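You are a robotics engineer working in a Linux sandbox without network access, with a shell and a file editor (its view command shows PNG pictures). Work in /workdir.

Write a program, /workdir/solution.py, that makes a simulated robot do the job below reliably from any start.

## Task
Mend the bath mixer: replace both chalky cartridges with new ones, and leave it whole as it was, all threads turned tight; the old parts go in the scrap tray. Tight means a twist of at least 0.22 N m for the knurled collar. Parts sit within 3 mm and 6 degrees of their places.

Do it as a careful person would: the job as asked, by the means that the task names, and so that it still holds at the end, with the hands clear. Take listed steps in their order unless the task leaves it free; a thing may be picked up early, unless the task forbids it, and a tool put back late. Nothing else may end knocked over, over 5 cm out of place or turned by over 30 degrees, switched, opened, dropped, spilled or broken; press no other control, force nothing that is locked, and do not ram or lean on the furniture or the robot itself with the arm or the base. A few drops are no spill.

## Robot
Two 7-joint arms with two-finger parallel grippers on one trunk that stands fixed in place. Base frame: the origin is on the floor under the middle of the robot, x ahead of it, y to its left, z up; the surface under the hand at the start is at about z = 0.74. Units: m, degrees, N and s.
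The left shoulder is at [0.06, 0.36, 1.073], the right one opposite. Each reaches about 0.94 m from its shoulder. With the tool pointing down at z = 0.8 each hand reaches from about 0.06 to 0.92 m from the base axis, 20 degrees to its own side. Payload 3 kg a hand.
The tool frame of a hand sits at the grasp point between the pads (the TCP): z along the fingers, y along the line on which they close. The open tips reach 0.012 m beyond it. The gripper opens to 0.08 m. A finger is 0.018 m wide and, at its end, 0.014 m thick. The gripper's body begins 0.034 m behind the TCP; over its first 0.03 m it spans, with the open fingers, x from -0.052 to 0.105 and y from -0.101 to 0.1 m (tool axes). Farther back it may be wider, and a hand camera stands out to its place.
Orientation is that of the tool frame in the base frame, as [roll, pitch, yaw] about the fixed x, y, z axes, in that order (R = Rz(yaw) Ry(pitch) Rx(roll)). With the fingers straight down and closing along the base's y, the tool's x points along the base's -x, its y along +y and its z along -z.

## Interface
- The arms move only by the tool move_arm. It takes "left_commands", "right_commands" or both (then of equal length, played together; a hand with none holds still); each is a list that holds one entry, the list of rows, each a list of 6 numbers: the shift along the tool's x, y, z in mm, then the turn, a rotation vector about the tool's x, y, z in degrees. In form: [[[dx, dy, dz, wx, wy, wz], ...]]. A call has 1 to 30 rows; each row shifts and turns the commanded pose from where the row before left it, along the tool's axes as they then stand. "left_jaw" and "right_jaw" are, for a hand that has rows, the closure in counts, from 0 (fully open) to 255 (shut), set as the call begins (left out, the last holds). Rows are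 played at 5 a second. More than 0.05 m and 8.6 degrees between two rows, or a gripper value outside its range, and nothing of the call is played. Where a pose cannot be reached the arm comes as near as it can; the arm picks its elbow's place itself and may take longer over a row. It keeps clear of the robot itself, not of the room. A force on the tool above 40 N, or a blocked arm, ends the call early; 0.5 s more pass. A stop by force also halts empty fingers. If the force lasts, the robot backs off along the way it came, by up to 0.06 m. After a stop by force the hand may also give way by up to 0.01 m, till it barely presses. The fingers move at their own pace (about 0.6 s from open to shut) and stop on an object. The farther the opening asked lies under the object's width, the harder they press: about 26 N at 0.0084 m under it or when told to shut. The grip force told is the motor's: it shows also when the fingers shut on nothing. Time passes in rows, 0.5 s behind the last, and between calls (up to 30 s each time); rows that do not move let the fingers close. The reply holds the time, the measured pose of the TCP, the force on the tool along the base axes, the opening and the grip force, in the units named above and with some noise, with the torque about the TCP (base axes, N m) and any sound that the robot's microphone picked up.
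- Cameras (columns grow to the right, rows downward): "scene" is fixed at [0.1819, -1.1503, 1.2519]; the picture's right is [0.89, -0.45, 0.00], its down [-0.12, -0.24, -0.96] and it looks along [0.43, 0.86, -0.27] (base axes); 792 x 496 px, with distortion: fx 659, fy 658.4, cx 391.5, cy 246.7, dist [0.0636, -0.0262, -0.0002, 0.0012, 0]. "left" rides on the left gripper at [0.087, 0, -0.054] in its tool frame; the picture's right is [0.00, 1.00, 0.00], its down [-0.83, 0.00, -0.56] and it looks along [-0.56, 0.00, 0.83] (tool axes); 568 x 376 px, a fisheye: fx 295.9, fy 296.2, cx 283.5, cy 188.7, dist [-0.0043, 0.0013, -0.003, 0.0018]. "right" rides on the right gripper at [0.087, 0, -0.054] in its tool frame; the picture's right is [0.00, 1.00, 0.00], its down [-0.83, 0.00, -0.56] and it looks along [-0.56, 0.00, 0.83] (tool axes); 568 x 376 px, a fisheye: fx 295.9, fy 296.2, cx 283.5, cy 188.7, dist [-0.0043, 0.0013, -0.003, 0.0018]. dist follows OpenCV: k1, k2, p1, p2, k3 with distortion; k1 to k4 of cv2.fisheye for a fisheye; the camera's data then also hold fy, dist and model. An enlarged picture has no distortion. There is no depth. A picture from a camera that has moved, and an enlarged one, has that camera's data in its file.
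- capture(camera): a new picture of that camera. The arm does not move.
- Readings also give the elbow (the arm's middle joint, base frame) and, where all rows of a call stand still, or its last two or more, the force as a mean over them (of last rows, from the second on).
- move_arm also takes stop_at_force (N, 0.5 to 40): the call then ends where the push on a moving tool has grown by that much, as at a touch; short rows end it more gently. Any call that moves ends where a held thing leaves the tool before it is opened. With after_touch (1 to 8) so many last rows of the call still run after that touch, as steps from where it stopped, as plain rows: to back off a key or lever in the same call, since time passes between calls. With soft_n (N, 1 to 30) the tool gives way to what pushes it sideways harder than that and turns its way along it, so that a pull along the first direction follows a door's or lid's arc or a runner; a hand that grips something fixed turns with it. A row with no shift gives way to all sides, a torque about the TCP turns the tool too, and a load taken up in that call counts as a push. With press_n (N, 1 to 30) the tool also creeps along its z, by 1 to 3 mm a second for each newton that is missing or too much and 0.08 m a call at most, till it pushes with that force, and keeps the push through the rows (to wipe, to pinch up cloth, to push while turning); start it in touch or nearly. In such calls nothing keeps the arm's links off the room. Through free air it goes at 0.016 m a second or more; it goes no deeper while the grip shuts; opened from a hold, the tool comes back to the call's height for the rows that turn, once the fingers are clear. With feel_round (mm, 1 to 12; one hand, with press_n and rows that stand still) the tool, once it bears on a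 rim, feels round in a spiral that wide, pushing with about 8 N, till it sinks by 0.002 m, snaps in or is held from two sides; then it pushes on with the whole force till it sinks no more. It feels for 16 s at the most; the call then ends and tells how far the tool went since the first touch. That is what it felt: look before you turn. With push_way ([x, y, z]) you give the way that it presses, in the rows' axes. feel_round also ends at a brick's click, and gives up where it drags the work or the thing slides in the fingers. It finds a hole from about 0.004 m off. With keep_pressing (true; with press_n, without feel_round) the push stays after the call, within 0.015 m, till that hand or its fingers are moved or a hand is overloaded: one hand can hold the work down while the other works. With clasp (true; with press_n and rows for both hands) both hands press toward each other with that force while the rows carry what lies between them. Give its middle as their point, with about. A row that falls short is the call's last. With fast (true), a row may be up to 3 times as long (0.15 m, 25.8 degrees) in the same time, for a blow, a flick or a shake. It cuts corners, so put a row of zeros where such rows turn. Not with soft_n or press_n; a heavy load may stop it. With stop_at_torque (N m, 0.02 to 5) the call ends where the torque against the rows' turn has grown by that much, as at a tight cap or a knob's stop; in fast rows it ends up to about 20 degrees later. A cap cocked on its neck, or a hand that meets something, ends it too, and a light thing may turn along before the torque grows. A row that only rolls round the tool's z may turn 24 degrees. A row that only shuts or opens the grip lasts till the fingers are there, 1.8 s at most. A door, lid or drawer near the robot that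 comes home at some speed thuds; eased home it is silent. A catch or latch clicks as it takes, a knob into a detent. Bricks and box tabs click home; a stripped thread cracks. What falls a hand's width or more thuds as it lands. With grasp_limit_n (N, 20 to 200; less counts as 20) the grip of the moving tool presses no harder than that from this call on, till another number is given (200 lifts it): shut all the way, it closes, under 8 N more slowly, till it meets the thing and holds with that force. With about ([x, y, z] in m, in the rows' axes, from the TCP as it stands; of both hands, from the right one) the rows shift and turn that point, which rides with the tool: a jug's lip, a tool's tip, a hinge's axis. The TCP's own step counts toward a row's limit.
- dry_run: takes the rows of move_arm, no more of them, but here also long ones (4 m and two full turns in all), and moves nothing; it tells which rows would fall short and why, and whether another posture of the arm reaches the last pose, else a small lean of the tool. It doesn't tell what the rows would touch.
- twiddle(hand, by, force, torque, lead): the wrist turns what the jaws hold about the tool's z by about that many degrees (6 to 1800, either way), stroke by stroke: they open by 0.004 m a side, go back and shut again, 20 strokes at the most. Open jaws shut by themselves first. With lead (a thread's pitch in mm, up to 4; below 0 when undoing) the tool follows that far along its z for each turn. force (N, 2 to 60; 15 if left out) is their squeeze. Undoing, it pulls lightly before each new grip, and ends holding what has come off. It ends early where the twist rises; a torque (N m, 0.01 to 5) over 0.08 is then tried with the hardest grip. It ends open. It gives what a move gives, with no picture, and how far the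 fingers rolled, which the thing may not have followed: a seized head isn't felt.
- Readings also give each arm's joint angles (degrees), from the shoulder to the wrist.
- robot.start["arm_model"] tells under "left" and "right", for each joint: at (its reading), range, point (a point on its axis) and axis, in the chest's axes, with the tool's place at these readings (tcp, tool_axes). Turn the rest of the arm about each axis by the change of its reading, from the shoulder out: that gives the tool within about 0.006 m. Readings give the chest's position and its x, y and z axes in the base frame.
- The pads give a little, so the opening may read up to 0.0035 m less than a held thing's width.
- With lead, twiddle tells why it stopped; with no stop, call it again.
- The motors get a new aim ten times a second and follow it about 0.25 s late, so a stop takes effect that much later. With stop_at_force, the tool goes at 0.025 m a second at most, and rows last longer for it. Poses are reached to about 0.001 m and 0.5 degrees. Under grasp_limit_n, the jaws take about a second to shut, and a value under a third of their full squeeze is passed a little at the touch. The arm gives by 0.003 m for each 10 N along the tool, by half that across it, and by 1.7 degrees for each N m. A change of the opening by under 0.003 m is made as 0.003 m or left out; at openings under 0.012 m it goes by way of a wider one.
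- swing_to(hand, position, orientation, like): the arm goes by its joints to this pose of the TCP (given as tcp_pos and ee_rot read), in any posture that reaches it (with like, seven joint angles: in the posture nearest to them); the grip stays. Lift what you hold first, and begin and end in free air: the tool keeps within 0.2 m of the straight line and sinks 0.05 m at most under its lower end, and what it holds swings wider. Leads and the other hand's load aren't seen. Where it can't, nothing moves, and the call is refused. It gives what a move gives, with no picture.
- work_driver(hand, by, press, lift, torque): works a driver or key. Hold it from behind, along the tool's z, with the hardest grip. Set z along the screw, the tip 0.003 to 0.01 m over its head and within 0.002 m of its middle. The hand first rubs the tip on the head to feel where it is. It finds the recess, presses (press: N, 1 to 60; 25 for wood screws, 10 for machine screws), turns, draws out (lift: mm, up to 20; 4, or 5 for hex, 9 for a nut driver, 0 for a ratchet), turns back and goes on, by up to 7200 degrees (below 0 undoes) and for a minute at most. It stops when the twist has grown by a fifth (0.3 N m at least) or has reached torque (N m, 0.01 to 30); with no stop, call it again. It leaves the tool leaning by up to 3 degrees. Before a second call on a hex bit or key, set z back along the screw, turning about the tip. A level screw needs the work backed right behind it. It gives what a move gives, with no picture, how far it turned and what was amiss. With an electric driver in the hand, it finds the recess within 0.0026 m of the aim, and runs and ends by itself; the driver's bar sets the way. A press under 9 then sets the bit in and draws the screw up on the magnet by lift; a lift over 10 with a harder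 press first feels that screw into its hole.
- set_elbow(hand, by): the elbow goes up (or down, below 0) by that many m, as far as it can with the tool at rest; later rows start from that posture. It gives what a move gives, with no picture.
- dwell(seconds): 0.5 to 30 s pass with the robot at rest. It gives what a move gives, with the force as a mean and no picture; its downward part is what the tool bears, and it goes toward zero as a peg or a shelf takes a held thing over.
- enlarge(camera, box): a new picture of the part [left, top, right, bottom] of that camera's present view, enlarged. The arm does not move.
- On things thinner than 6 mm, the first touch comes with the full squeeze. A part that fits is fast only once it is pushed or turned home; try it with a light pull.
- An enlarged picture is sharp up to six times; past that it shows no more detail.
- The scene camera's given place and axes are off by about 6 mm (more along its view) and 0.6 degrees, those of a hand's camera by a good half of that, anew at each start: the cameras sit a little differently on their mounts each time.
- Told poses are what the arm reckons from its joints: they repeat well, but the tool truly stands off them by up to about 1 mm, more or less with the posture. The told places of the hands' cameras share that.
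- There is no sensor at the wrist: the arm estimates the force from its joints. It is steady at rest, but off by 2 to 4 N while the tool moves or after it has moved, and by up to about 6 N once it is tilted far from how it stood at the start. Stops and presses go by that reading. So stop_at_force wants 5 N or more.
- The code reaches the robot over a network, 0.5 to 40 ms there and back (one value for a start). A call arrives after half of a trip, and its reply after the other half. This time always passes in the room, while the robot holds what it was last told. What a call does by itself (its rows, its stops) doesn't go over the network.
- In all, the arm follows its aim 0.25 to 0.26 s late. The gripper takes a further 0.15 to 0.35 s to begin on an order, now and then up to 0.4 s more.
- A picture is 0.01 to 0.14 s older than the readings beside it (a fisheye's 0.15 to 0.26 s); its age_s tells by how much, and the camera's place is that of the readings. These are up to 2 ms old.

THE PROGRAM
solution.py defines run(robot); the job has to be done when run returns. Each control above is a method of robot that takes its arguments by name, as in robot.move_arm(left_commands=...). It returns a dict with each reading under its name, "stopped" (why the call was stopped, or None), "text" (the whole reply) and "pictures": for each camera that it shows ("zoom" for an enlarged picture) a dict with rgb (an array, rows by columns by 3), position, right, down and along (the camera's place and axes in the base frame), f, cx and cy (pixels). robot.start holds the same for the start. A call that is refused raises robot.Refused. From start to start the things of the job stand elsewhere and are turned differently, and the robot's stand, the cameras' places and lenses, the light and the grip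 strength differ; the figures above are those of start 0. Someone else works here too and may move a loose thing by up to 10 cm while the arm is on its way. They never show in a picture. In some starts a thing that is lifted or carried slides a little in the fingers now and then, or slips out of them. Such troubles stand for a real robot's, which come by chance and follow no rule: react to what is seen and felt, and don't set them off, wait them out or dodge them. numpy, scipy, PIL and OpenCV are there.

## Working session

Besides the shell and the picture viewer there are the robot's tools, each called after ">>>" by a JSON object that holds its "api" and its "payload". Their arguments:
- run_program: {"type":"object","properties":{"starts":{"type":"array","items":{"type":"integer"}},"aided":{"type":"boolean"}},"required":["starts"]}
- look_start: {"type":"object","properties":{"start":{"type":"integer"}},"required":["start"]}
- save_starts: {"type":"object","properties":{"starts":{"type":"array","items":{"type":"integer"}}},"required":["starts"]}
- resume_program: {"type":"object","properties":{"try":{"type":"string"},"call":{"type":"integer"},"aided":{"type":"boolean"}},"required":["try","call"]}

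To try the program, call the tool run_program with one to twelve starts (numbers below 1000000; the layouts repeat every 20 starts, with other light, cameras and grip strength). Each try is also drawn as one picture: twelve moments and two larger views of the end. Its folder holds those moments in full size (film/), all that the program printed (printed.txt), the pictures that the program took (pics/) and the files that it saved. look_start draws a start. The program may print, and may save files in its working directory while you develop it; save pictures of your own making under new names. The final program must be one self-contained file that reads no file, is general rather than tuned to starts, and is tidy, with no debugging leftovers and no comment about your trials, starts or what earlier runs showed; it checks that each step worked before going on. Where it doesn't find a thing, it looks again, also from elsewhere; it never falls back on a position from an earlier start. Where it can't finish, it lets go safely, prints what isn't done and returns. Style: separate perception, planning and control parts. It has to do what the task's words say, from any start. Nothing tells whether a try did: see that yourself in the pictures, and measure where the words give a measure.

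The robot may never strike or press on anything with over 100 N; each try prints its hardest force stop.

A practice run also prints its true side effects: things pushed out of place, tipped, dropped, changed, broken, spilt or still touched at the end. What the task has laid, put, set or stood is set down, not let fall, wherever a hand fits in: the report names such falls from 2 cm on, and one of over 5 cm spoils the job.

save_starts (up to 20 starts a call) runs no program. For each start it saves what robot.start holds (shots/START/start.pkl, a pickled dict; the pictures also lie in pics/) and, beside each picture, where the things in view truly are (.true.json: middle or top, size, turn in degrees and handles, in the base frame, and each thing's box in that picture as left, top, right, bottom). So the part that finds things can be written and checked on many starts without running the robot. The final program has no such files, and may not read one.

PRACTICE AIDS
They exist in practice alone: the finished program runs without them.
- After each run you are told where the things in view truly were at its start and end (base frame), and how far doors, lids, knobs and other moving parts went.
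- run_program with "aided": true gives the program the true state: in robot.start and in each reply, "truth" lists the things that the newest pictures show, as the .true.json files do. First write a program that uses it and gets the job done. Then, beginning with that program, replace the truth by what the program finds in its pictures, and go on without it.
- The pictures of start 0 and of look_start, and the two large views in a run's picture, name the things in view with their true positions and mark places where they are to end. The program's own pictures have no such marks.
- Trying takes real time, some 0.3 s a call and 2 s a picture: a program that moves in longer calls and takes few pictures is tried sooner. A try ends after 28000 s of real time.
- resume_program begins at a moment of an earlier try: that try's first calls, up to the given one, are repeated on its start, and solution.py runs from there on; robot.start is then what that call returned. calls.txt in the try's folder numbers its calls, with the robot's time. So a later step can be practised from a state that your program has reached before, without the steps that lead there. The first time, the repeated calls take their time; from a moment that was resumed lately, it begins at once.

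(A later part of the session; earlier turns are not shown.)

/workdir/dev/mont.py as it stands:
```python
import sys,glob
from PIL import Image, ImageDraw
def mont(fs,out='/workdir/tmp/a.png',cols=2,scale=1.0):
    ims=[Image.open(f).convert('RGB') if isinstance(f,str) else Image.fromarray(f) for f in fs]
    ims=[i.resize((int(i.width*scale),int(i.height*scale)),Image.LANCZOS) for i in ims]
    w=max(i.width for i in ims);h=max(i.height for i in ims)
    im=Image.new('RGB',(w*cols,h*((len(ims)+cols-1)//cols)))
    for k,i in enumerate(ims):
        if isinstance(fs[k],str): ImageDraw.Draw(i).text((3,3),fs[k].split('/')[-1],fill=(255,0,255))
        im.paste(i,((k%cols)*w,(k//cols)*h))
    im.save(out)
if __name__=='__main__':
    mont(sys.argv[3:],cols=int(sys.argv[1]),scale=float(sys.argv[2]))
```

```bash
cd /workdir && cat src/40_planning.py src/50_control.py
```

```text
# ======================================================================================================
# Planning: which hand takes a part how, and where it goes
# ======================================================================================================

DOWN = turn("y", 180)      # the tool pointing down, with its camera on the robot's side
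SPARE_OPENING = 24 * MM    # how much wider than a part the jaws open


def tool_pose(position, yaw=0.0, lean=0.0):
    """The tool pointing down; a lean above 0 lifts its camera."""
    return pose(position, turn("z", yaw) @ DOWN @ turn("y", lean))


def cheapest_first(options, surcharge):
    """The options, each given after its cost, by that cost plus a surcharge that is worked out as late as may be."""
    heap = [(cost, index, False, option) for index, (cost, option) in enumerate(options) if cost < np.inf]
    heapq.heapify(heap)
    while heap:
        cost, index, settled, option = heapq.heappop(heap)
        if settled:
            yield option
        elif (extra := surcharge(option)) < np.inf:
            heapq.heappush(heap, (cost + extra, index, True, option))


class Reach:
    """What an arm can reach, going by its model."""

    def __init__(self, start, side):
        model = start["arm_model"][side]
        points, tool = np.array(model["point"]), np.array(model["tool_axes"]).T
        self.shoulder = start["chest position"] + points[1] @ np.array(start["chest axes"])
        self.length = np.linalg.norm(points[3] - points[1]) + np.linalg.norm(points[5] - points[3])
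        wrist = (points[5] - model["tcp"]) @ tool
        self.wrist_back, self.wrist_aside = -wrist[2], np.hypot(*wrist[:2])
        self.easy_yaw = heading((tool @ DOWN.T)[:, 0]) + (np.mean(model["range"][6]) - model["at"][6]) * model["axis"][6][2]

    def wrist(self, tool):
        flange = apply(tool, (0, 0, -self.wrist_back))
        inward = self.shoulder - flange
        return flange + unit(inward - tool[:3, 2] * (inward @ tool[:3, 2])) * self.wrist_aside

    def split(self, tool):
        """The tool's yaw, within the turn that the wrist can make, and its lean as a rotation vector."""
        lean = unit(np.cross(-UP, tool[:3, 2])) * angle_between(-UP, tool[:3, 2])
        yaw = heading((nudge([0, 0, 0, *-lean])[:3, :3] @ tool[:3, :3] @ DOWN.T)[:, 0])
        return self.easy_yaw + wrap(yaw - self.easy_yaw), lean

    def strain(self, tool, yaw=0.0):
        """How awkward a pose is for the arm, or infinity; `yaw` is the tool's turn that suits best."""
        slack = self.length - np.linalg.norm(self.wrist(tool) - self.shoulder)
        own_yaw, lean = self.split(tool)
        if slack < 0.008 or abs(own_yaw - self.easy_yaw) > 150:
            return np.inf
        return max(0.0, 0.03 - slack) / 0.01 + abs(own_yaw - yaw) / 90 + np.linalg.norm(lean) / 8

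    def way(self, start, end, step, turn_step):
        """Poses from one to the other, with the wrist turning the way that it can."""
        (first_yaw, first_lean), (last_yaw, last_lean) = self.split(start), self.split(end)
        turning = abs(last_yaw - first_yaw) + np.linalg.norm(last_lean - first_lean)
        count = int(np.ceil(max(np.linalg.norm(end[:3, 3] - start[:3, 3]) / step, turning / turn_step, 1)))
        states = np.linspace([*start[:3, 3], first_yaw, *first_lean], [*end[:3, 3], last_yaw, *last_lean], count + 1)
        return [pose(state[:3], nudge([0, 0, 0, *state[4:]])[:3, :3] @ turn("z", state[3]) @ DOWN) for state in states[1:]]


@dataclass
class Goal:
    """Where a part is to be set down, upright."""
    places: list
    holder: Thing = None
    keyed: bool = False        # whether its turn about its axis matters
    most_lean: float = 90.0    # of the tool


@dataclass
class Hold:
    """A way of taking a part."""
    hand: "Hand"
    tool: np.ndarray
    grasp: Grasp


class Planner:
    def __init__(self, world):
        self.world = world

    def obstacles(self, but=()):
        bodies = self.world.bodies(but) + self.world.strays
        return np.vstack([body.skin(9 * MM if body.solids[0] is LEAFLET[0] else 5 * MM) for body in bodies])

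    def clearance(self, hand, tool, opening, obstacles):
        """The least gap between the hand at that pose and the obstacles or the table."""
        gripper, wrist = Body(jaws(opening) + WRIST, tool), hand.reach.wrist(tool)
        skin = gripper.skin(40 * MM)
        near = obstacles[((obstacles > skin.min(axis=0) - 0.03) & (obstacles < skin.max(axis=0) + 0.03)).all(axis=1)]
        gaps = [gripper.distance(near).min(initial=0.03), np.linalg.norm(obstacles - wrist, axis=1).min() - 0.075]
        return min(*gaps, skin[:, 2].min() - self.world.table + 4 * MM, wrist[2] - self.world.table - 0.075)

    def crowding(self, hand, tool, opening, obstacles):
        """How tight it is for the hand to come straight down to that pose, or infinity."""
        gap = min(self.clearance(hand, lifted(tool, height), opening, obstacles) for height in (0, 0.03, 0.07))
        return np.inf if gap < 3 * MM else max(0.0, 12 * MM - gap) / (2 * MM)

    def holds(self, hand, part, grasps, yaw=0.0, most_lean=75.0):
        """The ways in which the hand can take the part, the best first."""
        place, options = part.place, []
        if part.kind.period:
            closings = [spun(place, 45 + 90 * quarter)[:3, 1] for quarter in range(4)]
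        elif 20 < part.tilt < 160:
            closings = [unit(np.cross(place[:3, 2], UP)) * side for side in (1, -1)]
        else:
            closings = [turn("z", angle)[:, 1] for angle in range(0, 360, 15)]
        leans = [lean for lean in (0, -6, 6, -12, 12, -20, 20, -30, 30, 40, 50, 60, 70) if abs(lean) <= most_lean]
        on_tap = part.holder in self.world.taps
        floor = self.world.floor(part.middle)[2]
        for (rank, grasp), closing, lean in itertools.product(enumerate(grasps), closings, leans):
            if abs(closing[2]) < 0.3:
                tool = tool_pose(apply(place, UP * grasp.height), heading(closing) - 90, lean) @ pose(-UP * grasp.beyond)
                tips = Body(FINGER[:1], tool).skin(40 * MM)[:, 2].min()
                tool = lifted(tool, max(0.0, floor + 2.5 * MM - tips))
                options.append((hand.reach.strain(tool, yaw) + 5 * rank, Hold(hand, tool, grasp)))
        obstacles = self.obstacles([part, part.holder, *self.world.held_by(part.holder)] if on_tap else [part])
        return cheapest_first(options, lambda hold: self.crowding(hand, hold.tool, hold.grasp.width + SPARE_OPENING, obstacles))

    @staticmethod
    def follow(tool, part, before):
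        """The tool pose that was meant for the part at the pose `before`, moved along with it."""
        if part.kind.period:
            yaw = heading((part.place[:3, :3] @ before[:3, :3].T)[:, 0])
        else:
            yaw = wrap(heading(part.place[:3, 2]) - heading(before[:3, 2])) if 20 < part.tilt < 160 else 0.0
        return pose(part.middle, turn("z", yaw)) @ shifted(tool, -apply(before, UP * part.kind.height / 2))

    def puts(self, hand, part, grip, width, goal):
        """The poses at which the hand can set the part down, the best first; `grip` is its pose in the tool."""
        options = []
        if angle_between(grip[:3, 2], -UP) <= goal.most_lean:
            for rank, place in enumerate(goal.places):
                for spin in range(0, 360, int(part.kind.period) if goal.keyed else 15):
                    strain = hand.reach.strain(spun(place, spin) @ inverse(grip))
                    options.append((strain + 0.3 * rank + 3 * (goal.keyed and spin != 0), spun(place, spin)))
        on_tap = goal.holder in self.world.taps
        obstacles = self.obstacles([part, goal.holder, *self.world.held_by(goal.holder)] if on_tap else [part])
        return cheapest_first(options, lambda place: self.crowding(hand, place @ inverse(grip), width + SPARE_OPENING, obstacles))

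    def on_table(self, part, near, hands):
        """Free spots of the table, near a point, that all these hands reach with ease."""
        spots = lattice(np.arange(0.36, 0.72, 0.02), np.arange(-0.44, 0.45, 0.02), [self.world.table])
        room = np.min([body.distance(spots + UP * height) for body in self.world.bodies([part]) + self.world.strays
                       for height in (0.01, 0.05)], axis=0)
        costs = np.linalg.norm((spots - near)[:, :2], axis=1) + 5 * np.maximum(0.09 - room, 0) + np.where(room < 0.05, np.inf, 0)
        for hand in hands:
            distance = np.linalg.norm((spots - hand.reach.shoulder)[:, :2], axis=1)
            costs[(distance > hand.reach.length - 0.02) | (distance < 0.36)] = np.inf
        places = []
        while len(places) < 6 and costs.min() < np.inf:
            places.append(pose(spots[costs.argmin()]))
            costs[np.linalg.norm(spots - places[-1][:3, 3], axis=1) < 0.05] = np.inf
        return Goal(places)

    def in_tray(self, part):
        """Spots well inside the tray, as far from what is in it as may be."""
        tray = self.world.tray
        spots = apply(tray.place, lattice([-0.024, 0, 0.024], [-0.024, 0, 0.024], [TRAY_FLOOR]))
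        others = [other.body.distance(spots + UP * 0.01) for other in self.world.held_by(tray) if other is not part]
        room = np.min(others, axis=0) if others else 0.06 - np.abs(np.linalg.norm(spots - tray.middle, axis=1) - 0.026)
        return Goal([pose(spots[index]) for index in np.argsort(-room) if room[index] > 0.02], tray, most_lean=35)

    @staticmethod
    def on_tap(part, tap):
        place = lifted(spun(tap.place, tap.handle_turn), part.kind.rest)
        return Goal([place], tap, keyed=bool(part.kind.period), most_lean=14)

    def route(self, hand, target):
        """Poses that take the hand, and what it holds, up, over all that stands about, and down to the target."""
        solids = jaws(hand.width) + WRIST + tuple(Body(part.kind.solids, part.local) for part in self.world.held_by(hand))
        across = hand.reach.way(hand.place, target, 0.03, 10)
        drop = max(tool[2, 3] - Body(solids, tool).skin(40 * MM)[:, 2].min() for tool in [hand.place, *across])
        obstacles = self.obstacles()
        for height in self.world.table + HANDLES.seat + HANDLES.height + drop + np.arange(0.02, 0.2, 0.04):
            start, end = (lifted(tool, max(0.0, height - tool[2, 3])) for tool in (hand.place, target))
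            if all(self.clearance(hand, tool, hand.width, obstacles) > 0.015 for tool in hand.reach.way(start, end, 0.03, 10)):
                break
        return [start, end, target]


# ======================================================================================================
# Control: the hands
# ======================================================================================================

FULL_OPENING = 0.08
STILL = [0.0] * 6


def rows_through(start, poses):
    steps = [inverse(before) @ after for before, after in zip([start, *poses], poses)]
    return [[*map(float, step[:3, 3] / MM), *map(float, Rotation.from_matrix(step[:3, :3]).as_rotvec(degrees=True))]
            for step in steps]


class Hand:
    def __init__(self, robot, side):
        self.robot, self.side = robot, side
        self.read(robot.start)
        self.reach = Reach(robot.start, side)
        self.camera = Camera(robot, side, self.place)

    def read(self, reply):
        self.place = pose(reply[f"{self.side}_tcp_pos"], turn("xyz", reply[f"{self.side}_ee_rot"]))
        self.force = np.array(reply[f"{self.side}_ft_force"])
        self.torque = np.array(reply[f"{self.side}_wrist_torque"])
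        self.width = reply[f"{self.side}_gripper_width"]
        return reply

    def play(self, rows, opening=None, **options):
        """Plays the rows; tells why they were stopped, if they were."""
        if opening is not None:
            options[f"{self.side}_jaw"] = int(np.clip(round(255 * (1 - opening / FULL_OPENING)), 0, 255))
        for first in range(0, len(rows), 30):
            reply = self.read(self.robot.move_arm(**{f"{self.side}_commands": [rows[first:first + 30]]}, **options))
            if reply["stopped"]:
                return reply["stopped"]
        return None

    def move(self, target, step=0.035, **options):
        return self.play(rows_through(self.place, self.reach.way(self.place, target, step, 8.4)) + [STILL], **options)

    def shift(self, offset, step, **options):
        return self.move(shifted(self.place, offset), step, **options)

    def can_follow(self, poses):
        way = [tool for before, after in zip([self.place, *poses], poses) for tool in self.reach.way(before, after, 0.4, 60)]
        return "fall short" not in self.robot.dry_run(**{f"{self.side}_commands": [rows_through(self.place, way)]})["text"]

    def set_jaws(self, opening):
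        self.play([STILL] * 5, opening)

    def align(self, miss, tolerance=0.3 * MM):
        """Shifts the tool until the offset that `miss` gives is small."""
        for gain in (1.0, 0.7, 0.6, 0.5, 0.5):
            if np.linalg.norm(miss()) < tolerance:
                break
            self.shift(gain * miss(), 0.01)

    def press(self, force, seconds=2.0, **options):
        """Pushes straight down."""
        return self.play([STILL] * int(seconds * 5), press_n=force, push_way=[*map(float, -self.place[2, :3])], **options)

    def ease(self, unloaded):
        """Backs off until the tool bears about no more than the force `unloaded`."""
        for _ in range(4):
            load = self.force[2] - unloaded[2]
            if load < 4:
                break
            self.shift(UP * (load - 2) * 0.3 * MM, 0.004)

    def twiddle(self, **options):
        return self.read(self.robot.twiddle(hand=self.side, **options))

    def twist(self):
        """The mean torque about the tool's axis while it is at rest."""
        self.play([STILL] * 4)
        return float(self.torque @ self.place[:3, 2])
```

```bash
cd /workdir && cat src/60_job.py dev/debug.py; cat /tmp/t1.py
```

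```text
# ======================================================================================================
# The job
# ======================================================================================================

LOOK_HEIGHT = 0.06     # how far over its grasp the hand takes its last look at a part
PITCH = 2.0            # of the collar's thread, in mm
TIGHT = 0.22           # N m
ATTEMPTS = 7


class Job:
    def __init__(self, robot):
        self.world = World()
        self.sight, self.planner = Sight(self.world), Planner(self.world)
        self.hands = [Hand(robot, side) for side in ("left", "right")]
        self.tight = set()

    # ---- Getting about ----

    def nearest_hands(self, position):
        return sorted(self.hands, key=lambda hand: level_distance(hand.reach.shoulder, position))

    def retire(self, hand):
        """Takes the hand up and out of the other's way."""
        aside = tool_pose(hand.reach.shoulder * [1, 1.25, 1] + [0.38, 0, 0])
        if np.linalg.norm(hand.place[:3, 3] - aside[:3, 3]) > 0.02:
            for target in (lifted(hand.place, max(0.0, self.world.table + 0.26 - hand.place[2, 3])), aside):
                hand.move(target)

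    def make_room(self, hand):
        for other in self.hands:
            if other is not hand:
                self.retire(other)

    def travel(self, hand, target, opening=None):
        """Goes over the top of all things to the target; the last of the way down is guarded."""
        self.make_room(hand)
        up, over, down = self.planner.route(hand, target)
        if level_distance(hand.place[:3, 3], target[:3, 3]) > 3 * MM or angle_between(hand.place[:3, 0], target[:3, 0]) > 3:
            for waypoint, options in ((up, {}), (over, {"opening": opening})):
                if np.abs(waypoint - hand.place).max() > 2 * MM:
                    self.go(hand, waypoint, **options)
        if np.abs(down - hand.place).max() > 2 * MM or opening is not None:
            self.go(hand, down, step=0.015, opening=opening)

    def go(self, hand, target, **options):
        stopped = hand.move(target, **options)
        self.feel_for_part(hand)
        if stopped or np.linalg.norm(hand.place[:3, 3] - target[:3, 3]) > 0.01:
            raise Trouble(f"the {hand.side} hand did not get there: {stopped or 'out of reach'}")

    def feel_for_part(self, hand):
        for part in self.world.held_by(hand):
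            if hand.width < 4 * MM:
                part.note(part.place)
                part.lost = True
                raise Trouble(f"the {part.name} slipped out")

    # ---- Finding things ----

    def lookouts(self, near=None):
        """Hands and poses to look at the table from: first round a point, if one is given, then all over it."""
        spots = [(0.62, 0.16), (0.62, -0.16), (0.74, 0.12), (0.72, -0.1), (0.68, 0.36), (0.68, -0.36), (0.45, 0.2), (0.45, -0.2)]
        views = [(spot, 0.0, 0.34) for spot in spots]
        if near is not None:
            views = [(near, 0.0, 0.26), (near, 70.0, 0.26), (near, -70.0, 0.26)] + views
        for spot, yaw, height in views:
            for hand, lean in itertools.product(self.nearest_hands(spot), (20, 0, -15)):
                tool = tool_pose([*spot[:2], self.world.table + height], yaw, lean)
                tool = shifted(tool, tool[:3, 0] * [1, 1, 0] * 0.004 * (20 - lean))
                if hand.reach.strain(tool) < np.inf and not self.world.held_by(hand):
                    self.make_room(hand)
                    if hand.can_follow([tool]):
                        yield hand, tool
                        break

    def seek(self, things, near=None):
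        """Looks from one place after another until the things are found."""
        lookouts = self.lookouts(near)
        while missing := [thing.name for thing in things if thing.lost]:
            hand, tool = next(lookouts, (None, None))
            if hand is None:
                raise Trouble(f"the {missing[0]} is nowhere to be seen")
            if self.world.mixer is None:
                hand.move(tool, opening=FULL_OPENING)
            else:
                self.travel(hand, tool, FULL_OPENING)
            self.sight.take_stock(hand)

    def measure_tap(self, tap):
        """Looks at the whole tap from several sides, which also tells how the hand's camera is mounted."""
        world, hand = self.world, self.nearest_hands(tap.middle)[0]
        roomy, sightings = np.sign(hand.reach.easy_yaw), []
        self.make_room(hand)
        for yaw, lean, distance in ((0, -15, 0.15), (-55, 0, 0.075), (0, 0, 0.075), (70, 0, 0.075), (140, 0, 0.075),
                                    (140, 25, 0.09), (70, -20, 0.09)):
            tool = tool_pose(apply(tap.place, UP * HANDLES.seat), yaw * roomy, lean) @ pose(-UP * distance)
            if (hand.reach.strain(tool) < np.inf and self.planner.clearance(hand, tool, FULL_OPENING, self.planner.obstacles()) > 0.015
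                    and hand.can_follow([tool])):
                self.travel(hand, tool, FULL_OPENING)
                view = hand.camera.close(hand.place, Body(world.stack(tap), lifted(tap.place, 0.0)).skin(), 0.0)
                sighting = self.sight.fit_tap(hand, view, tap, reach=12, height_doubt=4)
                if sighting.good:
                    sightings.append((view, sighting.place))
        if len(sightings) < 3:
            raise Trouble(f"the {tap.name} does not show well")
        tap.note(pose(hand.camera.calibrate(sightings, world.table), tap.place[:3, :3]))

    # ---- Taking and setting down ----

    def plan(self, part, goal):
        """A hold with which the part can go to the goal or, failing that, to a spot from which it can go on."""
        on_tap = part.holder in self.world.taps
        screwed = on_tap and part.kind is COLLARS
        receiver = self.nearest_hands(goal.places[0][:3, 3])[0]
        for direct, hand in itertools.product((True, False), self.nearest_hands(part.middle)):
            target = goal if direct else self.relay(part, hand, receiver)
            grasps = part.kind.grasps[:1 if on_tap or (direct and goal.holder is not None) else None]
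            holds = self.planner.holds(hand, part, grasps, hand.reach.easy_yaw - 30 if screwed else 0.0, 0 if screwed else 75)
            for hold in itertools.islice(holds, 12):
                grip = inverse(hold.tool) @ part.place
                for place in itertools.islice(self.planner.puts(hand, part, grip, hold.grasp.width, target), 2):
                    self.make_room(hand)
                    put = place @ inverse(grip)
                    if hand.can_follow([lifted(hold.tool, 0.15), hold.tool, lifted(hold.tool, 0.15), lifted(put, 0.15), put]):
                        return hold, direct
        raise Trouble(f"no hand finds a way to move the {part.name}")

    def relay(self, part, hand, receiver):
        near = (hand.reach.shoulder + receiver.reach.shoulder) * [0, 0.3, 0] + [0.48, 0, 0]
        return self.planner.on_table(part, near, [hand, receiver])

    def approach(self, hold, part):
        """Brings the open hand over the part and looks; tells whether the part is where it was thought to be."""
        hand, before = hold.hand, part.place
        over, opening = lifted(hold.tool, LOOK_HEIGHT), FULL_OPENING
        if part.holder not in self.world.taps:
            self.travel(hand, lifted(hold.tool, max(LOOK_HEIGHT, self.world.table + 0.21 - hold.tool[2, 3])), opening)
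            self.sight.take_stock(hand)
            opening = hold.grasp.width + SPARE_OPENING
            if (part.lost or level_distance(part.place[:3, 3], before[:3, 3]) > 0.01
                    or self.planner.crowding(hand, hold.tool, opening, self.planner.obstacles([part])) == np.inf):
                return False
        self.travel(hand, over, max(hold.grasp.width + SPARE_OPENING, 0.056))
        if not self.sight.check(hand, part):
            part.lost = True
            return False
        hold.tool = self.planner.follow(hold.tool, part, before)
        return True

    def close_on(self, hold, part):
        hand = hold.hand
        over = lifted(hold.tool, hand.place[2, 3] - hold.tool[2, 3])
        self.go(hand, over, opening=hold.grasp.width + SPARE_OPENING)
        self.go(hand, hold.tool, step=0.005, stop_at_force=9)
        hand.align(lambda: hold.tool[:3, 3] - hand.place[:3, 3], 0.5 * MM)
        hand.set_jaws(0.0)
        if not -4 * MM < hand.width - hold.grasp.width < (10 if part.tilt > 20 else 2) * MM:
            hand.set_jaws(hold.grasp.width + SPARE_OPENING)
            raise Trouble(f"the fingers missed the {part.name}")

    def pick(self, hold, part):
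        """Takes the part off the table or off its tap."""
        hand, tap = hold.hand, part.holder if part.holder in self.world.taps else None
        self.close_on(hold, part)
        grip = inverse(hand.place) @ part.place
        if tap is not None and part.kind is COLLARS:
            self.unscrew(hand)
        part.holder, part.local = hand, grip
        rise = 0.02 if tap is None else Body(self.world.stack(tap), tap.place).skin()[:, 2].max() + 0.012 - part.place[2, 3]
        self.go(hand, lifted(hand.place, rise), step=0.005)
        self.sight.check_grip(hand, part)

    def unscrew(self, hand):
        for _ in range(8):
            reply = hand.twiddle(by=-720, force=40, lead=-PITCH, torque=1.5)
            if "come off" in reply["text"]:
                return
        raise Trouble("the collar does not come off")

    def put(self, hand, part, goal):
        """Sets the part that the hand holds down at the goal; tells whether the hand found a way to."""
        for place in itertools.islice(self.planner.puts(hand, part, part.local, hand.width, goal), 6):
            tool = place @ inverse(part.local)
            if hand.can_follow([lifted(hand.place, 0.1), lifted(tool, 0.15), tool]):
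                if goal.holder in self.world.taps:
                    self.fit_on(hand, part, place, goal.holder)
                else:
                    self.stand(hand, part, place, goal.holder)
                return True
        return False

    def carry(self, hand, part, place):
        """Moves the held part, by a short straight way, to that pose."""
        self.go(hand, place @ inverse(part.local), step=0.01)

    def stand(self, hand, part, place, tray):
        """Stands the part on the table or in the tray."""
        self.travel(hand, lifted(place @ inverse(part.local), 0.02))
        for _ in range(3):
            self.sight.check_grip(hand, part)
            self.carry(hand, part, lifted(place, 5 * MM))
            unloaded = hand.force
            hand.shift(-UP * 0.012, 1.5 * MM, stop_at_force=5)
            self.feel_for_part(hand)
            hand.ease(unloaded)
            self.sight.check_grip(hand, part)
            if part.tilt < 5 and abs(part.place[2, 3] - place[2, 3]) < 3 * MM:
                return self.release(hand, part, pose([*part.place[:2, 3], place[2, 3]], turn("z", heading(part.place[:3, 0]))), tray)
            self.go(hand, lifted(hand.place, 0.02), step=0.01)
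        raise Trouble(f"the {part.name} does not come to stand")

    def fit_on(self, hand, part, place, tap):
        """Slides the part onto its tap and pushes it down."""
        kind, seated = part.kind, inverse(tap.place) @ place
        top = Body(self.world.stack(tap), np.eye(4)).skin()[:, 2].max()

        def at(height):
            return lifted(tap.place @ seated, height - kind.rest)

        def height():
            return part.place[2, 3] - tap.place[2, 3]

        self.travel(hand, at(top + 0.02) @ inverse(part.local))
        for _ in range(3):
            self.sight.check_grip(hand, part, tap)
            self.carry(hand, part, at(top + 0.006))
            self.carry(hand, part, at(kind.entry + 0.006))
            self.sight.check_grip(hand, part, tap)
            if part.tilt > 1:
                self.carry(hand, part, at(kind.entry + 0.006))
            hand.align(lambda: (tap.place[:3, 3] - part.place[:3, 3]) * [1, 1, 0])
            unloaded = hand.force
            hand.shift(-UP * (height() - kind.rest + 2 * MM), 2 * MM, stop_at_force=7)
            if height() > kind.entry - 4 * MM:
                hand.press(10, 1.0, feel_round=3)
            self.feel_for_part(hand)
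            if height() < kind.entry - 4 * MM:
                hand.press(kind.push)
                hand.ease(unloaded)
                return self.release(hand, part, at(height()), tap)
            self.go(hand, lifted(hand.place, top + 0.02 - height()), step=0.005)
        raise Trouble(f"the {part.name} does not go onto the {tap.name}")

    def release(self, hand, part, place, holder):
        hand.set_jaws(hand.width + SPARE_OPENING)
        part.note(place, holder)
        self.go(hand, lifted(hand.place, 0.03), step=0.01)
        self.go(hand, lifted(hand.place, LOOK_HEIGHT - 0.03), opening=max(hand.width, 0.056))
        if not self.sight.check(hand, part):
            part.lost = True
            raise Trouble(f"the {part.name} is not where it was put")

    def bring(self, part, find_goal):
        """Moves the part to the goal that find_goal gives, starting afresh where something goes wrong."""
        for _ in range(ATTEMPTS):
            try:
                hand = part.holder if part.holder in self.hands else None
                if hand is None:
                    self.seek([part], None if part.local is None else part.middle)
                    hold, direct = self.plan(part, find_goal())
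                    if not self.approach(hold, part):
                        continue
                    hand = hold.hand
                    self.pick(hold, part)
                    if direct and self.put(hand, part, find_goal()):
                        return
                receiver = self.nearest_hands(find_goal().places[0][:3, 3])[0]
                self.put(hand, part, self.relay(part, hand, receiver))
            except Trouble as trouble:
                print(f"Trying again, as {trouble}.")
        raise Trouble(f"the {part.name} did not get to its place")

    # ---- The steps ----

    def park(self, part, tap):
        hand = self.nearest_hands(tap.middle)[0]
        near = tap.middle + [-0.2, 0.08 * np.sign(hand.reach.shoulder[1]), 0]
        self.bring(part, lambda: self.planner.on_table(part, near, [hand]))

    def tighten(self, tap):
        """Screws the collar down, and measures the twist that it bears without turning on."""
        hand, collar = self.nearest_hands(tap.middle)[0], tap.collar
        for _ in range(4):
            hold = next(self.planner.holds(hand, collar, COLLARS.grasps, hand.reach.easy_yaw + 30, 0))
            if not self.approach(hold, collar):
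                raise Trouble(f"the {collar.name} is not on its tap")
            self.close_on(hold, collar)
            for _ in range(4):
                if "rose" in hand.twiddle(by=720, force=30, lead=PITCH, torque=0.3)["text"]:
                    break
            hand.set_jaws(0.0)
            before = hand.twist()
            hand.play([[0, 0, 0, 0, 0, 1.0]] * 20, stop_at_torque=0.3)
            twist = abs(hand.twist() - before)
            self.release(hand, collar, lifted(tap.place, COLLARS.seat), tap)
            print(f"The {collar.name} bears {twist:.2f} N m.")
            if twist > 1.2 * TIGHT and collar.local[2, 3] < COLLARS.seat + 2 * MM:
                self.tight.add(collar)
                return
        raise Trouble(f"the {collar.name} does not get tight")

    def mend(self):
        world = self.world
        self.seek([*world.taps, *world.spares, world.tray])
        for tap in world.taps:
            self.measure_tap(tap)
            self.park(tap.handle, tap)
            self.park(tap.collar, tap)
            self.bring(tap.old, lambda: self.planner.in_tray(tap.old))
        spares = sorted(world.spares, key=lambda spare: -spare.middle[1])
        for tap, spare in zip(world.taps, spares):
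            self.bring(spare, lambda: self.planner.on_tap(spare, tap))
        for tap in reversed(world.taps):
            self.bring(tap.collar, lambda: self.planner.on_tap(tap.collar, tap))
            self.tighten(tap)
            self.bring(tap.handle, lambda: self.planner.on_tap(tap.handle, tap))


def run(robot):
    job = Job(robot)
    try:
        job.mend()
    except (Trouble, robot.Refused) as trouble:
        print(f"Giving up, as {trouble}.")
    for hand in job.hands:
        job.retire(hand)


# ---------------- development add-on ----------------
import time as _time, os as _os, pickle as _pickle
np.set_printoptions(precision=4, suppress=True, linewidth=170)
_T0=_time.time(); _state={'n':0,'t':0,'truth':[],'calls':0,'k':0}
_print=print
def _log(*a):
    with open('log.txt','a') as f: _print(f"[{_state['calls']} t{_state['t']:.0f}]",*a,file=f)
def print(*a): _log('PRINT',*a); _print(*a)
class _Robot:
    def __init__(s,r): s._r=r; s.start=r.start; s.Refused=r.Refused
    def __getattr__(s,name):
        f=getattr(s._r,name)
        def call(**kw):
            rep=f(**kw); _state['calls']+=1; _state['t']=rep.get('t',_state['t'])
            if rep.get('truth'): _state['truth']=rep['truth']
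            extra=[l for l in rep['text'].split('\n') if not l.startswith(("left_","right_","chest","t:")) and "joints allow" not in l]
            if name in('move_arm','twiddle'):
                side=kw.get('hand') or ('left' if 'left_commands' in kw else 'right')
                opts={k:v for k,v in kw.items() if not k.endswith('commands') and k not in('push_way','hand')}
                if rep['stopped'] or extra or name=='twiddle' or set(opts)-{side+'_jaw'} or _VERBOSE:
                    _log('  ',name,side,opts,'p',rep[side+'_tcp_pos'],rep[side+'_ee_rot'],'F',rep[side+'_ft_force'],'T',rep[side+'_wrist_torque'],'w',rep[side+'_gripper_width'],'g',rep[side+'_gripper_force'],'STOP' if rep['stopped'] else '',extra)
            if name=='dry_run' and 'short' in rep['text']: _log('   dry',rep['text'][:150])
            return rep
        return call
_VERBOSE=False
_fit=fit
def fit(view,solids,guesses,reach,doubt,blockers=(),pivot=None):
    t=_time.process_time(); s=_fit(view,solids,guesses,reach,doubt,blockers,pivot)
    import sys; who=sys._getframe(1); thing=who.f_locals.get('thing') or who.f_locals.get('part') or who.f_locals.get('tap')
    g=min(guesses,key=lambda g:np.abs(g-s.place).sum()); _state['k']+=1
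    mid=s.place[:3,3] if thing is None else apply(s.place,UP*thing.kind.height/2)
    tr=[x for x in _state['truth'] if 'centre' in x and np.linalg.norm(np.array(x['centre'])-mid)<0.012] if thing is not None and thing.kind is not PILLARS else []
    err=min([(mid-np.array(x['centre']))*1000 for x in tr],key=np.linalg.norm).round(1) if tr else ''
    _log(f"  fit{_state['k']}",who.f_code.co_name,getattr(thing,'name',''),f"sup {s.support:.2f}",s.place[:3,3],f"tilt {angle_between(s.place[:3,2],UP):.1f} yaw {heading(s.place[:3,0]):.0f} moved",((s.place[:3,3]-g[:3,3])*1000).round(1),'err',err,f"{_time.process_time()-t:.1f}s")
    im=view.rgb.copy(); o=Outline(view,Body(solids,s.place),blockers,spacing=5)
    for u in o.pixels: cv2.circle(im,(int(round(u[0]*16)),int(round(u[1]*16))),10,(0,255,0) if s.good else (255,0,0),-1,cv2.LINE_AA,4)
    cv2.putText(im,f"{_state['k']} {who.f_code.co_name} {getattr(thing,'name','')} {s.support:.2f}",(3,14),0,0.5,(255,0,255),1,cv2.LINE_AA)
    cv2.imwrite(f"fit{_state['k']:03d}.jpg",im[...,::-1],[cv2.IMWRITE_JPEG_QUALITY,85])
    return s
def _trace(cls,name,after=None):
    f=getattr(cls,name)
    def g(self,*a,**k):
        names=[getattr(x,'name',None) or getattr(x,'side',None) for x in a]
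        _log(name,[n for n in names if n]); r=f(self,*a,**k)
        if after: after(self,a,r)
        return r
    setattr(cls,name,g)
def _yl(hand,tool):
    y,l=hand.reach.split(tool); return f"{hand.side} {tool[:3,3]} yaw {y:.0f} lean {np.linalg.norm(l):.0f}"
_trace(Job,'plan',lambda s,a,r:_log('   ->',_yl(r[0].hand,r[0].tool),r[0].grasp.height,'direct' if r[1] else 'relay'))
for _n in ('measure_tap','pick','stand','fit_on','tighten','release'): _trace(Job,_n)
_trace(Sight,'take_stock',lambda s,a,r:_log('   lost',[t.name for t in s.world.things if t.lost],'strays',[b.place[:2,3] for b in s.world.strays],'leaflet',s.world.leaflet is not None))
_trace(Camera,'calibrate',lambda s,a,r:_log('   mount',s.mount[:3,3]*1000,Rotation.from_matrix(s.mount[:3,:3]).as_rotvec(degrees=True),'tap',r,'res',[((apply(v.told@s.mount@inverse(v.place)@p,UP*0.09)-UP*0.09-r)*1000).round(1).tolist() for v,p in a[0]]))
_run=run
def run(robot):
    _run(_Robot(robot)); _log('end cpu',_time.process_time(),'real',_time.time()-_T0)
def _mend(self):
    world=self.world
    self.seek([*world.taps, *world.spares, world.tray])
    for tap in world.taps: self.measure_tap(tap)
Job.mend=_mend
```

```bash
cd /workdir && sed -n 55,95p src/30_world.py; ls runs; ls runs/013 runs/013/* | head -60
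```

```text
        return self.local if self.holder is None else self.holder.place @ self.local

    @property
    def body(self):
        return Body(self.kind.solids, self.place)

    @property
    def middle(self):
        return apply(self.place, UP * self.kind.height / 2)

    @property
    def tilt(self):
        return angle_between(self.place[:3, 2], UP)

    def note(self, place, holder=None):
        self.local = place if holder is None else inverse(holder.place) @ place
        self.holder, self.lost = holder, False


@dataclass(eq=False)
class Tap(Thing):
    """One side of the mixer, with the parts that it came with."""
    old: Thing = None
    collar: Thing = None
    handle: Thing = None
    handle_turn: float = 0.0


class World:
    """All that is known of the table and the things on it."""

    def __init__(self):
        self.table = TABLE_HEIGHT
        self.mixer = self.leaflet = None
        self.strays = []
        self.tray, self.block = Thing("scrap tray", TRAYS, black), Thing("spares block", BLOCKS, wooden)
        self.spares = [Thing("new cartridge", CARTRIDGES, brass) for _ in range(2)]
        self.taps = [Tap(f"{name} tap", PILLARS, old=Thing(f"old {name} cartridge", CARTRIDGES, chalky),
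                         collar=Thing(f"{name} collar", COLLARS), handle=Thing(f"{name} handle", HANDLES, tint))
                     for name, tint in (("hot", red), ("cold", blue))]
        self.parts = self.spares + [part for tap in self.taps for part in (tap.old, tap.collar, tap.handle)]
002_start2
003_start3
004_start3
005_start3
006_start3
007_start3
008_start3
009_start3
010_start12
010_start14
010_start15
010_start7
011_start3
012_start3
013_start12
013_start2ls: cannot access 'runs/013': No such file or directory
ls: cannot access 'runs/013/*': No such file or directory
```

View /workdir/start0/pics/000_scene.png

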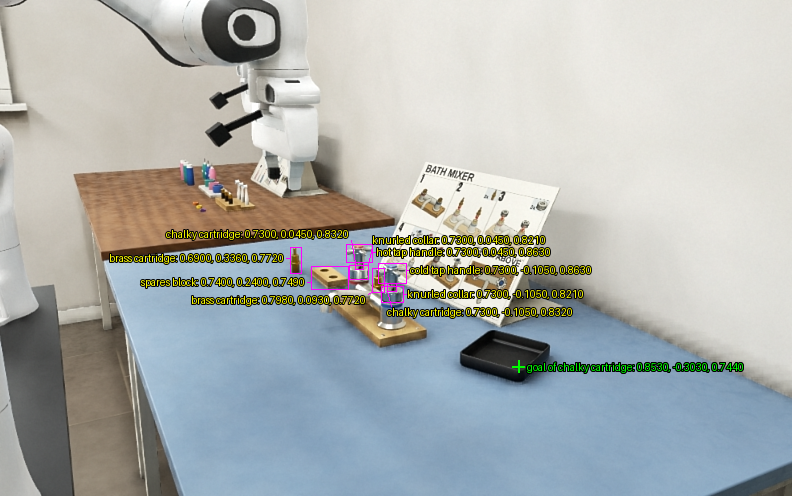

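View /workdir/start0/pics/000_left.png

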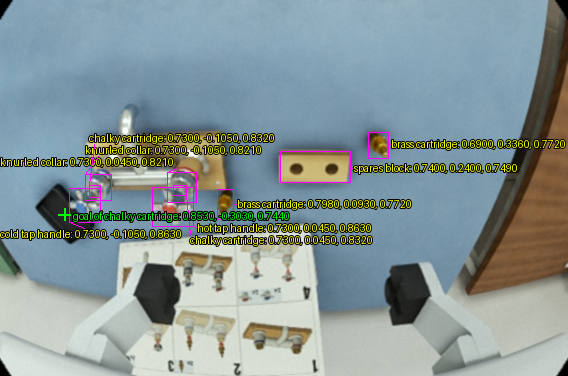

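```bash
cd /workdir && sed -n 95,105p src/30_world.py; ls runs/013_start2 runs/013_start2/pics | head -80; cat runs/013_start2/log.txt | cut -c1-260
```

```text
        self.parts = self.spares + [part for tap in self.taps for part in (tap.old, tap.collar, tap.handle)]
        self.things = [self.tray, self.block, *self.parts, *self.taps]

    def place_mixer(self, place):
        """Notes the mixer, whole, at that pose."""
        self.mixer = place
        for tap, side in zip(self.taps, (1, -1)):
            tap.note(place @ pose((0, side * TAP_SPACING / 2, 0)))
            for part in (tap.old, tap.collar, tap.handle):
                part.note(lifted(tap.place, part.kind.seat), tap)

runs/013_start2:
calls.txt
film
film.png
fit001.jpg
fit002.jpg
fit003.jpg
fit004.jpg
fit005.jpg
fit006.jpg
fit007.jpg
fit008.jpg
fit009.jpg
fit010.jpg
fit011.jpg
fit012.jpg
fit013.jpg
fit014.jpg
fit015.jpg
fit016.jpg
fit017.jpg
fit018.jpg
fit019.jpg
pics
printed.txt
solution.py

runs/013_start2/pics:
000_left.json
000_left.png
000_right.json
000_right.png
000_scene.json
000_scene.png
005_left.json
005_left.png
006_zoom.json
006_zoom.png
007_zoom.json
007_zoom.png
009_zoom.json
009_zoom.png
010_zoom.json
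010_zoom.png
011_zoom.json
011_zoom.png
016_zoom.json
016_zoom.png
020_zoom.json
020_zoom.png
025_zoom.json
025_zoom.png
030_zoom.json
030_zoom.png
035_zoom.json
035_zoom.png
039_zoom.json
039_zoom.png
044_zoom.json
044_zoom.png
052_zoom.json
052_zoom.png
057_zoom.json
057_zoom.png
061_zoom.json
061_zoom.png
066_zoom.json
066_zoom.png
071_zoom.json
071_zoom.png
075_zoom.json
075_zoom.png
080_zoom.json
080_zoom.pngcat: runs/013_start2/log.txt: No such file or directory
```

```bash
cd /workdir && cat runs/013_start2/printed.txt | cut -c1-260; cat runs/013_start2/calls.txt | head -20; python3 dev/mont.py 1 2 runs/013_start2/pics/005_left.png
```

```text
[4 t5 r3] take_stock ['left']
[6 t5 r6]   fit1 find_mixer  sup 0.53 [0.7789 0.0215 0.7398] tilt 0.2 yaw 0 moved [ 6.4 -0.5 -0.2] err  1.3s
[7 t5 r8]   fit2 recognise scrap tray sup 0.86 [ 0.6343 -0.2503  0.7379] tilt 0.4 yaw 71 moved [ 1.2 -9.6 -2.1] err [-1.7 -0.4 -1.6] 0.5s
[8 t5 r10]   fit3 recognise spares block sup 0.85 [0.7902 0.292  0.7386] tilt 0.4 yaw 90 moved [ 4.9  7.3 -1.4] err [ 0.1  2.  -1.4] 0.9s
[9 t5 r12]   fit4 recognise new cartridge sup 0.78 [0.6187 0.1289 0.7392] tilt 0.2 yaw 0 moved [ 2.8 -0.5 -0.8] err [-0.5  0.9 -0.8] 0.4s
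[10 t5 r13]   fit5 recognise new cartridge sup 0.76 [0.7354 0.2013 0.7392] tilt 0.2 yaw 0 moved [ 4.7  1.2 -0.8] err [-0.7  1.2 -0.8] 0.4s
[10 t5 r13]    lost [] strays [array([ 0.3322, -0.2274]), array([0.3343, 0.5203])] leaflet False
[10 t5 r13] measure_tap ['hot tap']
[14 t12 r17]   fit6 fit_tap hot tap sup 0.73 [0.7792 0.0968 0.7392] tilt 0.2 yaw -0 moved [ 0.4  0.2 -0.8] err  1.1s
[18 t16 r22]   fit7 fit_tap hot tap sup 0.73 [0.7783 0.0963 0.7387] tilt 0.3 yaw -0 moved [-0.6 -0.2 -1.3] err  1.1s
[22 t21 r26]   fit8 fit_tap hot tap sup 0.76 [0.7791 0.0968 0.7396] tilt 0.2 yaw -0 moved [ 0.2  0.3 -0.4] err  1.1s
[26 t25 r32]   fit9 fit_tap hot tap sup 0.75 [0.7803 0.0965 0.7394] tilt 0.1 yaw 0 moved [ 1.5 -0.  -0.6] err  1.2s
[30 t30 r37]   fit10 fit_tap hot tap sup 0.76 [0.7801 0.0953 0.7394] tilt 0.1 yaw -0 moved [ 1.2 -1.2 -0.6] err  1.2s
[34 t34 r41]   fit11 fit_tap hot tap sup 0.65 [0.7804 0.0959 0.7396] tilt 0.0 yaw -0 moved [ 1.5 -0.7 -0.4] err  1.3s
[38 t39 r46]   fit12 fit_tap hot tap sup 0.74 [0.7803 0.0963 0.7393] tilt 0.2 yaw 0 moved [ 1.4 -0.2 -0.7] err  1.0s
[38 t39 r47] calibrate []
[38 t39 r47]    mount [-0.6027  0.386  -0.3073] [-0.0634 -0.0275 -0.0185] tap [0.7795 0.0959 0.7399] res [[-0.1, -0.1, -0.1], [0.1, 0.1, -0.6], [0.0, -0.0, 0.3], [0.1, -0.0, 0.1], [-0.1, -0.2, 0.1], [0.0, 0.1, 0.1], [-0.0, 0.2, 0.1]]
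[38 t39 r47] measure_tap ['cold tap']
[44 t50 r55]   fit13 fit_tap cold tap sup 0.68 [ 0.7802 -0.0509  0.7456] tilt 0.1 yaw -0 moved [1.3 2.6 5.6] err  1.1s
[48 t55 r60]   fit14 fit_tap cold tap sup 0.43 [ 0.7846 -0.0564  0.7398] tilt 0.4 yaw -2 moved [ 5.7 -2.9 -0.2] err  1.1s
[52 t59 r64]   fit15 fit_tap cold tap sup 0.44 [ 0.7833 -0.0515  0.7408] tilt 0.4 yaw 0 moved [4.4 2.  0.8] err  1.0s
[56 t64 r69]   fit16 fit_tap cold tap sup 0.45 [ 0.7767 -0.0509  0.7414] tilt 0.7 yaw -0 moved [-2.2  2.6  1.4] err  1.1s
[60 t68 r74]   fit17 fit_tap cold tap sup 0.48 [ 0.775  -0.0565  0.742 ] tilt 0.2 yaw -0 moved [-3.9 -3.   2. ] err  1.2s
[64 t72 r78]   fit18 fit_tap cold tap sup 0.30 [ 0.7736 -0.0539  0.7417] tilt 0.2 yaw 0 moved [-5.4 -0.4  1.7] err  1.4s
[68 t78 r84]   fit19 fit_tap cold tap sup 0.41 [ 0.7769 -0.052   0.7422] tilt 0.4 yaw -0 moved [-2.   1.5  2.2] err  1.1s
[68 t78 r84] calibrate []
[68 t78 r84]    mount [-3.5899 -4.022   0.16  ] [-0.0295 -0.1009 -0.0159] tap [ 0.7798 -0.0549  0.74  ] res [[-2.2, 0.0, 2.6], [0.3, 0.4, -0.9], [0.0, -0.3, -0.3]]
....................................................................................................................................................................................................................................................................
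[70 t84 r88] end cpu 21.636033347
1 0.9 s move_arm
2 3.1 s move_arm
3 3.1 s dry_run
4 4.6 s move_arm
5 4.7 s capture
6 4.7 s enlarge
7 6.2 s enlarge
8 6.8 s enlarge
9 7.9 s enlarge
10 8.4 s enlarge
11 8.9 s dry_run
12 10.7 s move_arm
13 11.6 s move_arm
14 11.6 s enlarge
15 12.8 s dry_run
16 15.3 s move_arm
17 16.3 s move_arm
18 16.3 s enlarge
19 17.5 s dry_run
20 19.7 s move_arm
```

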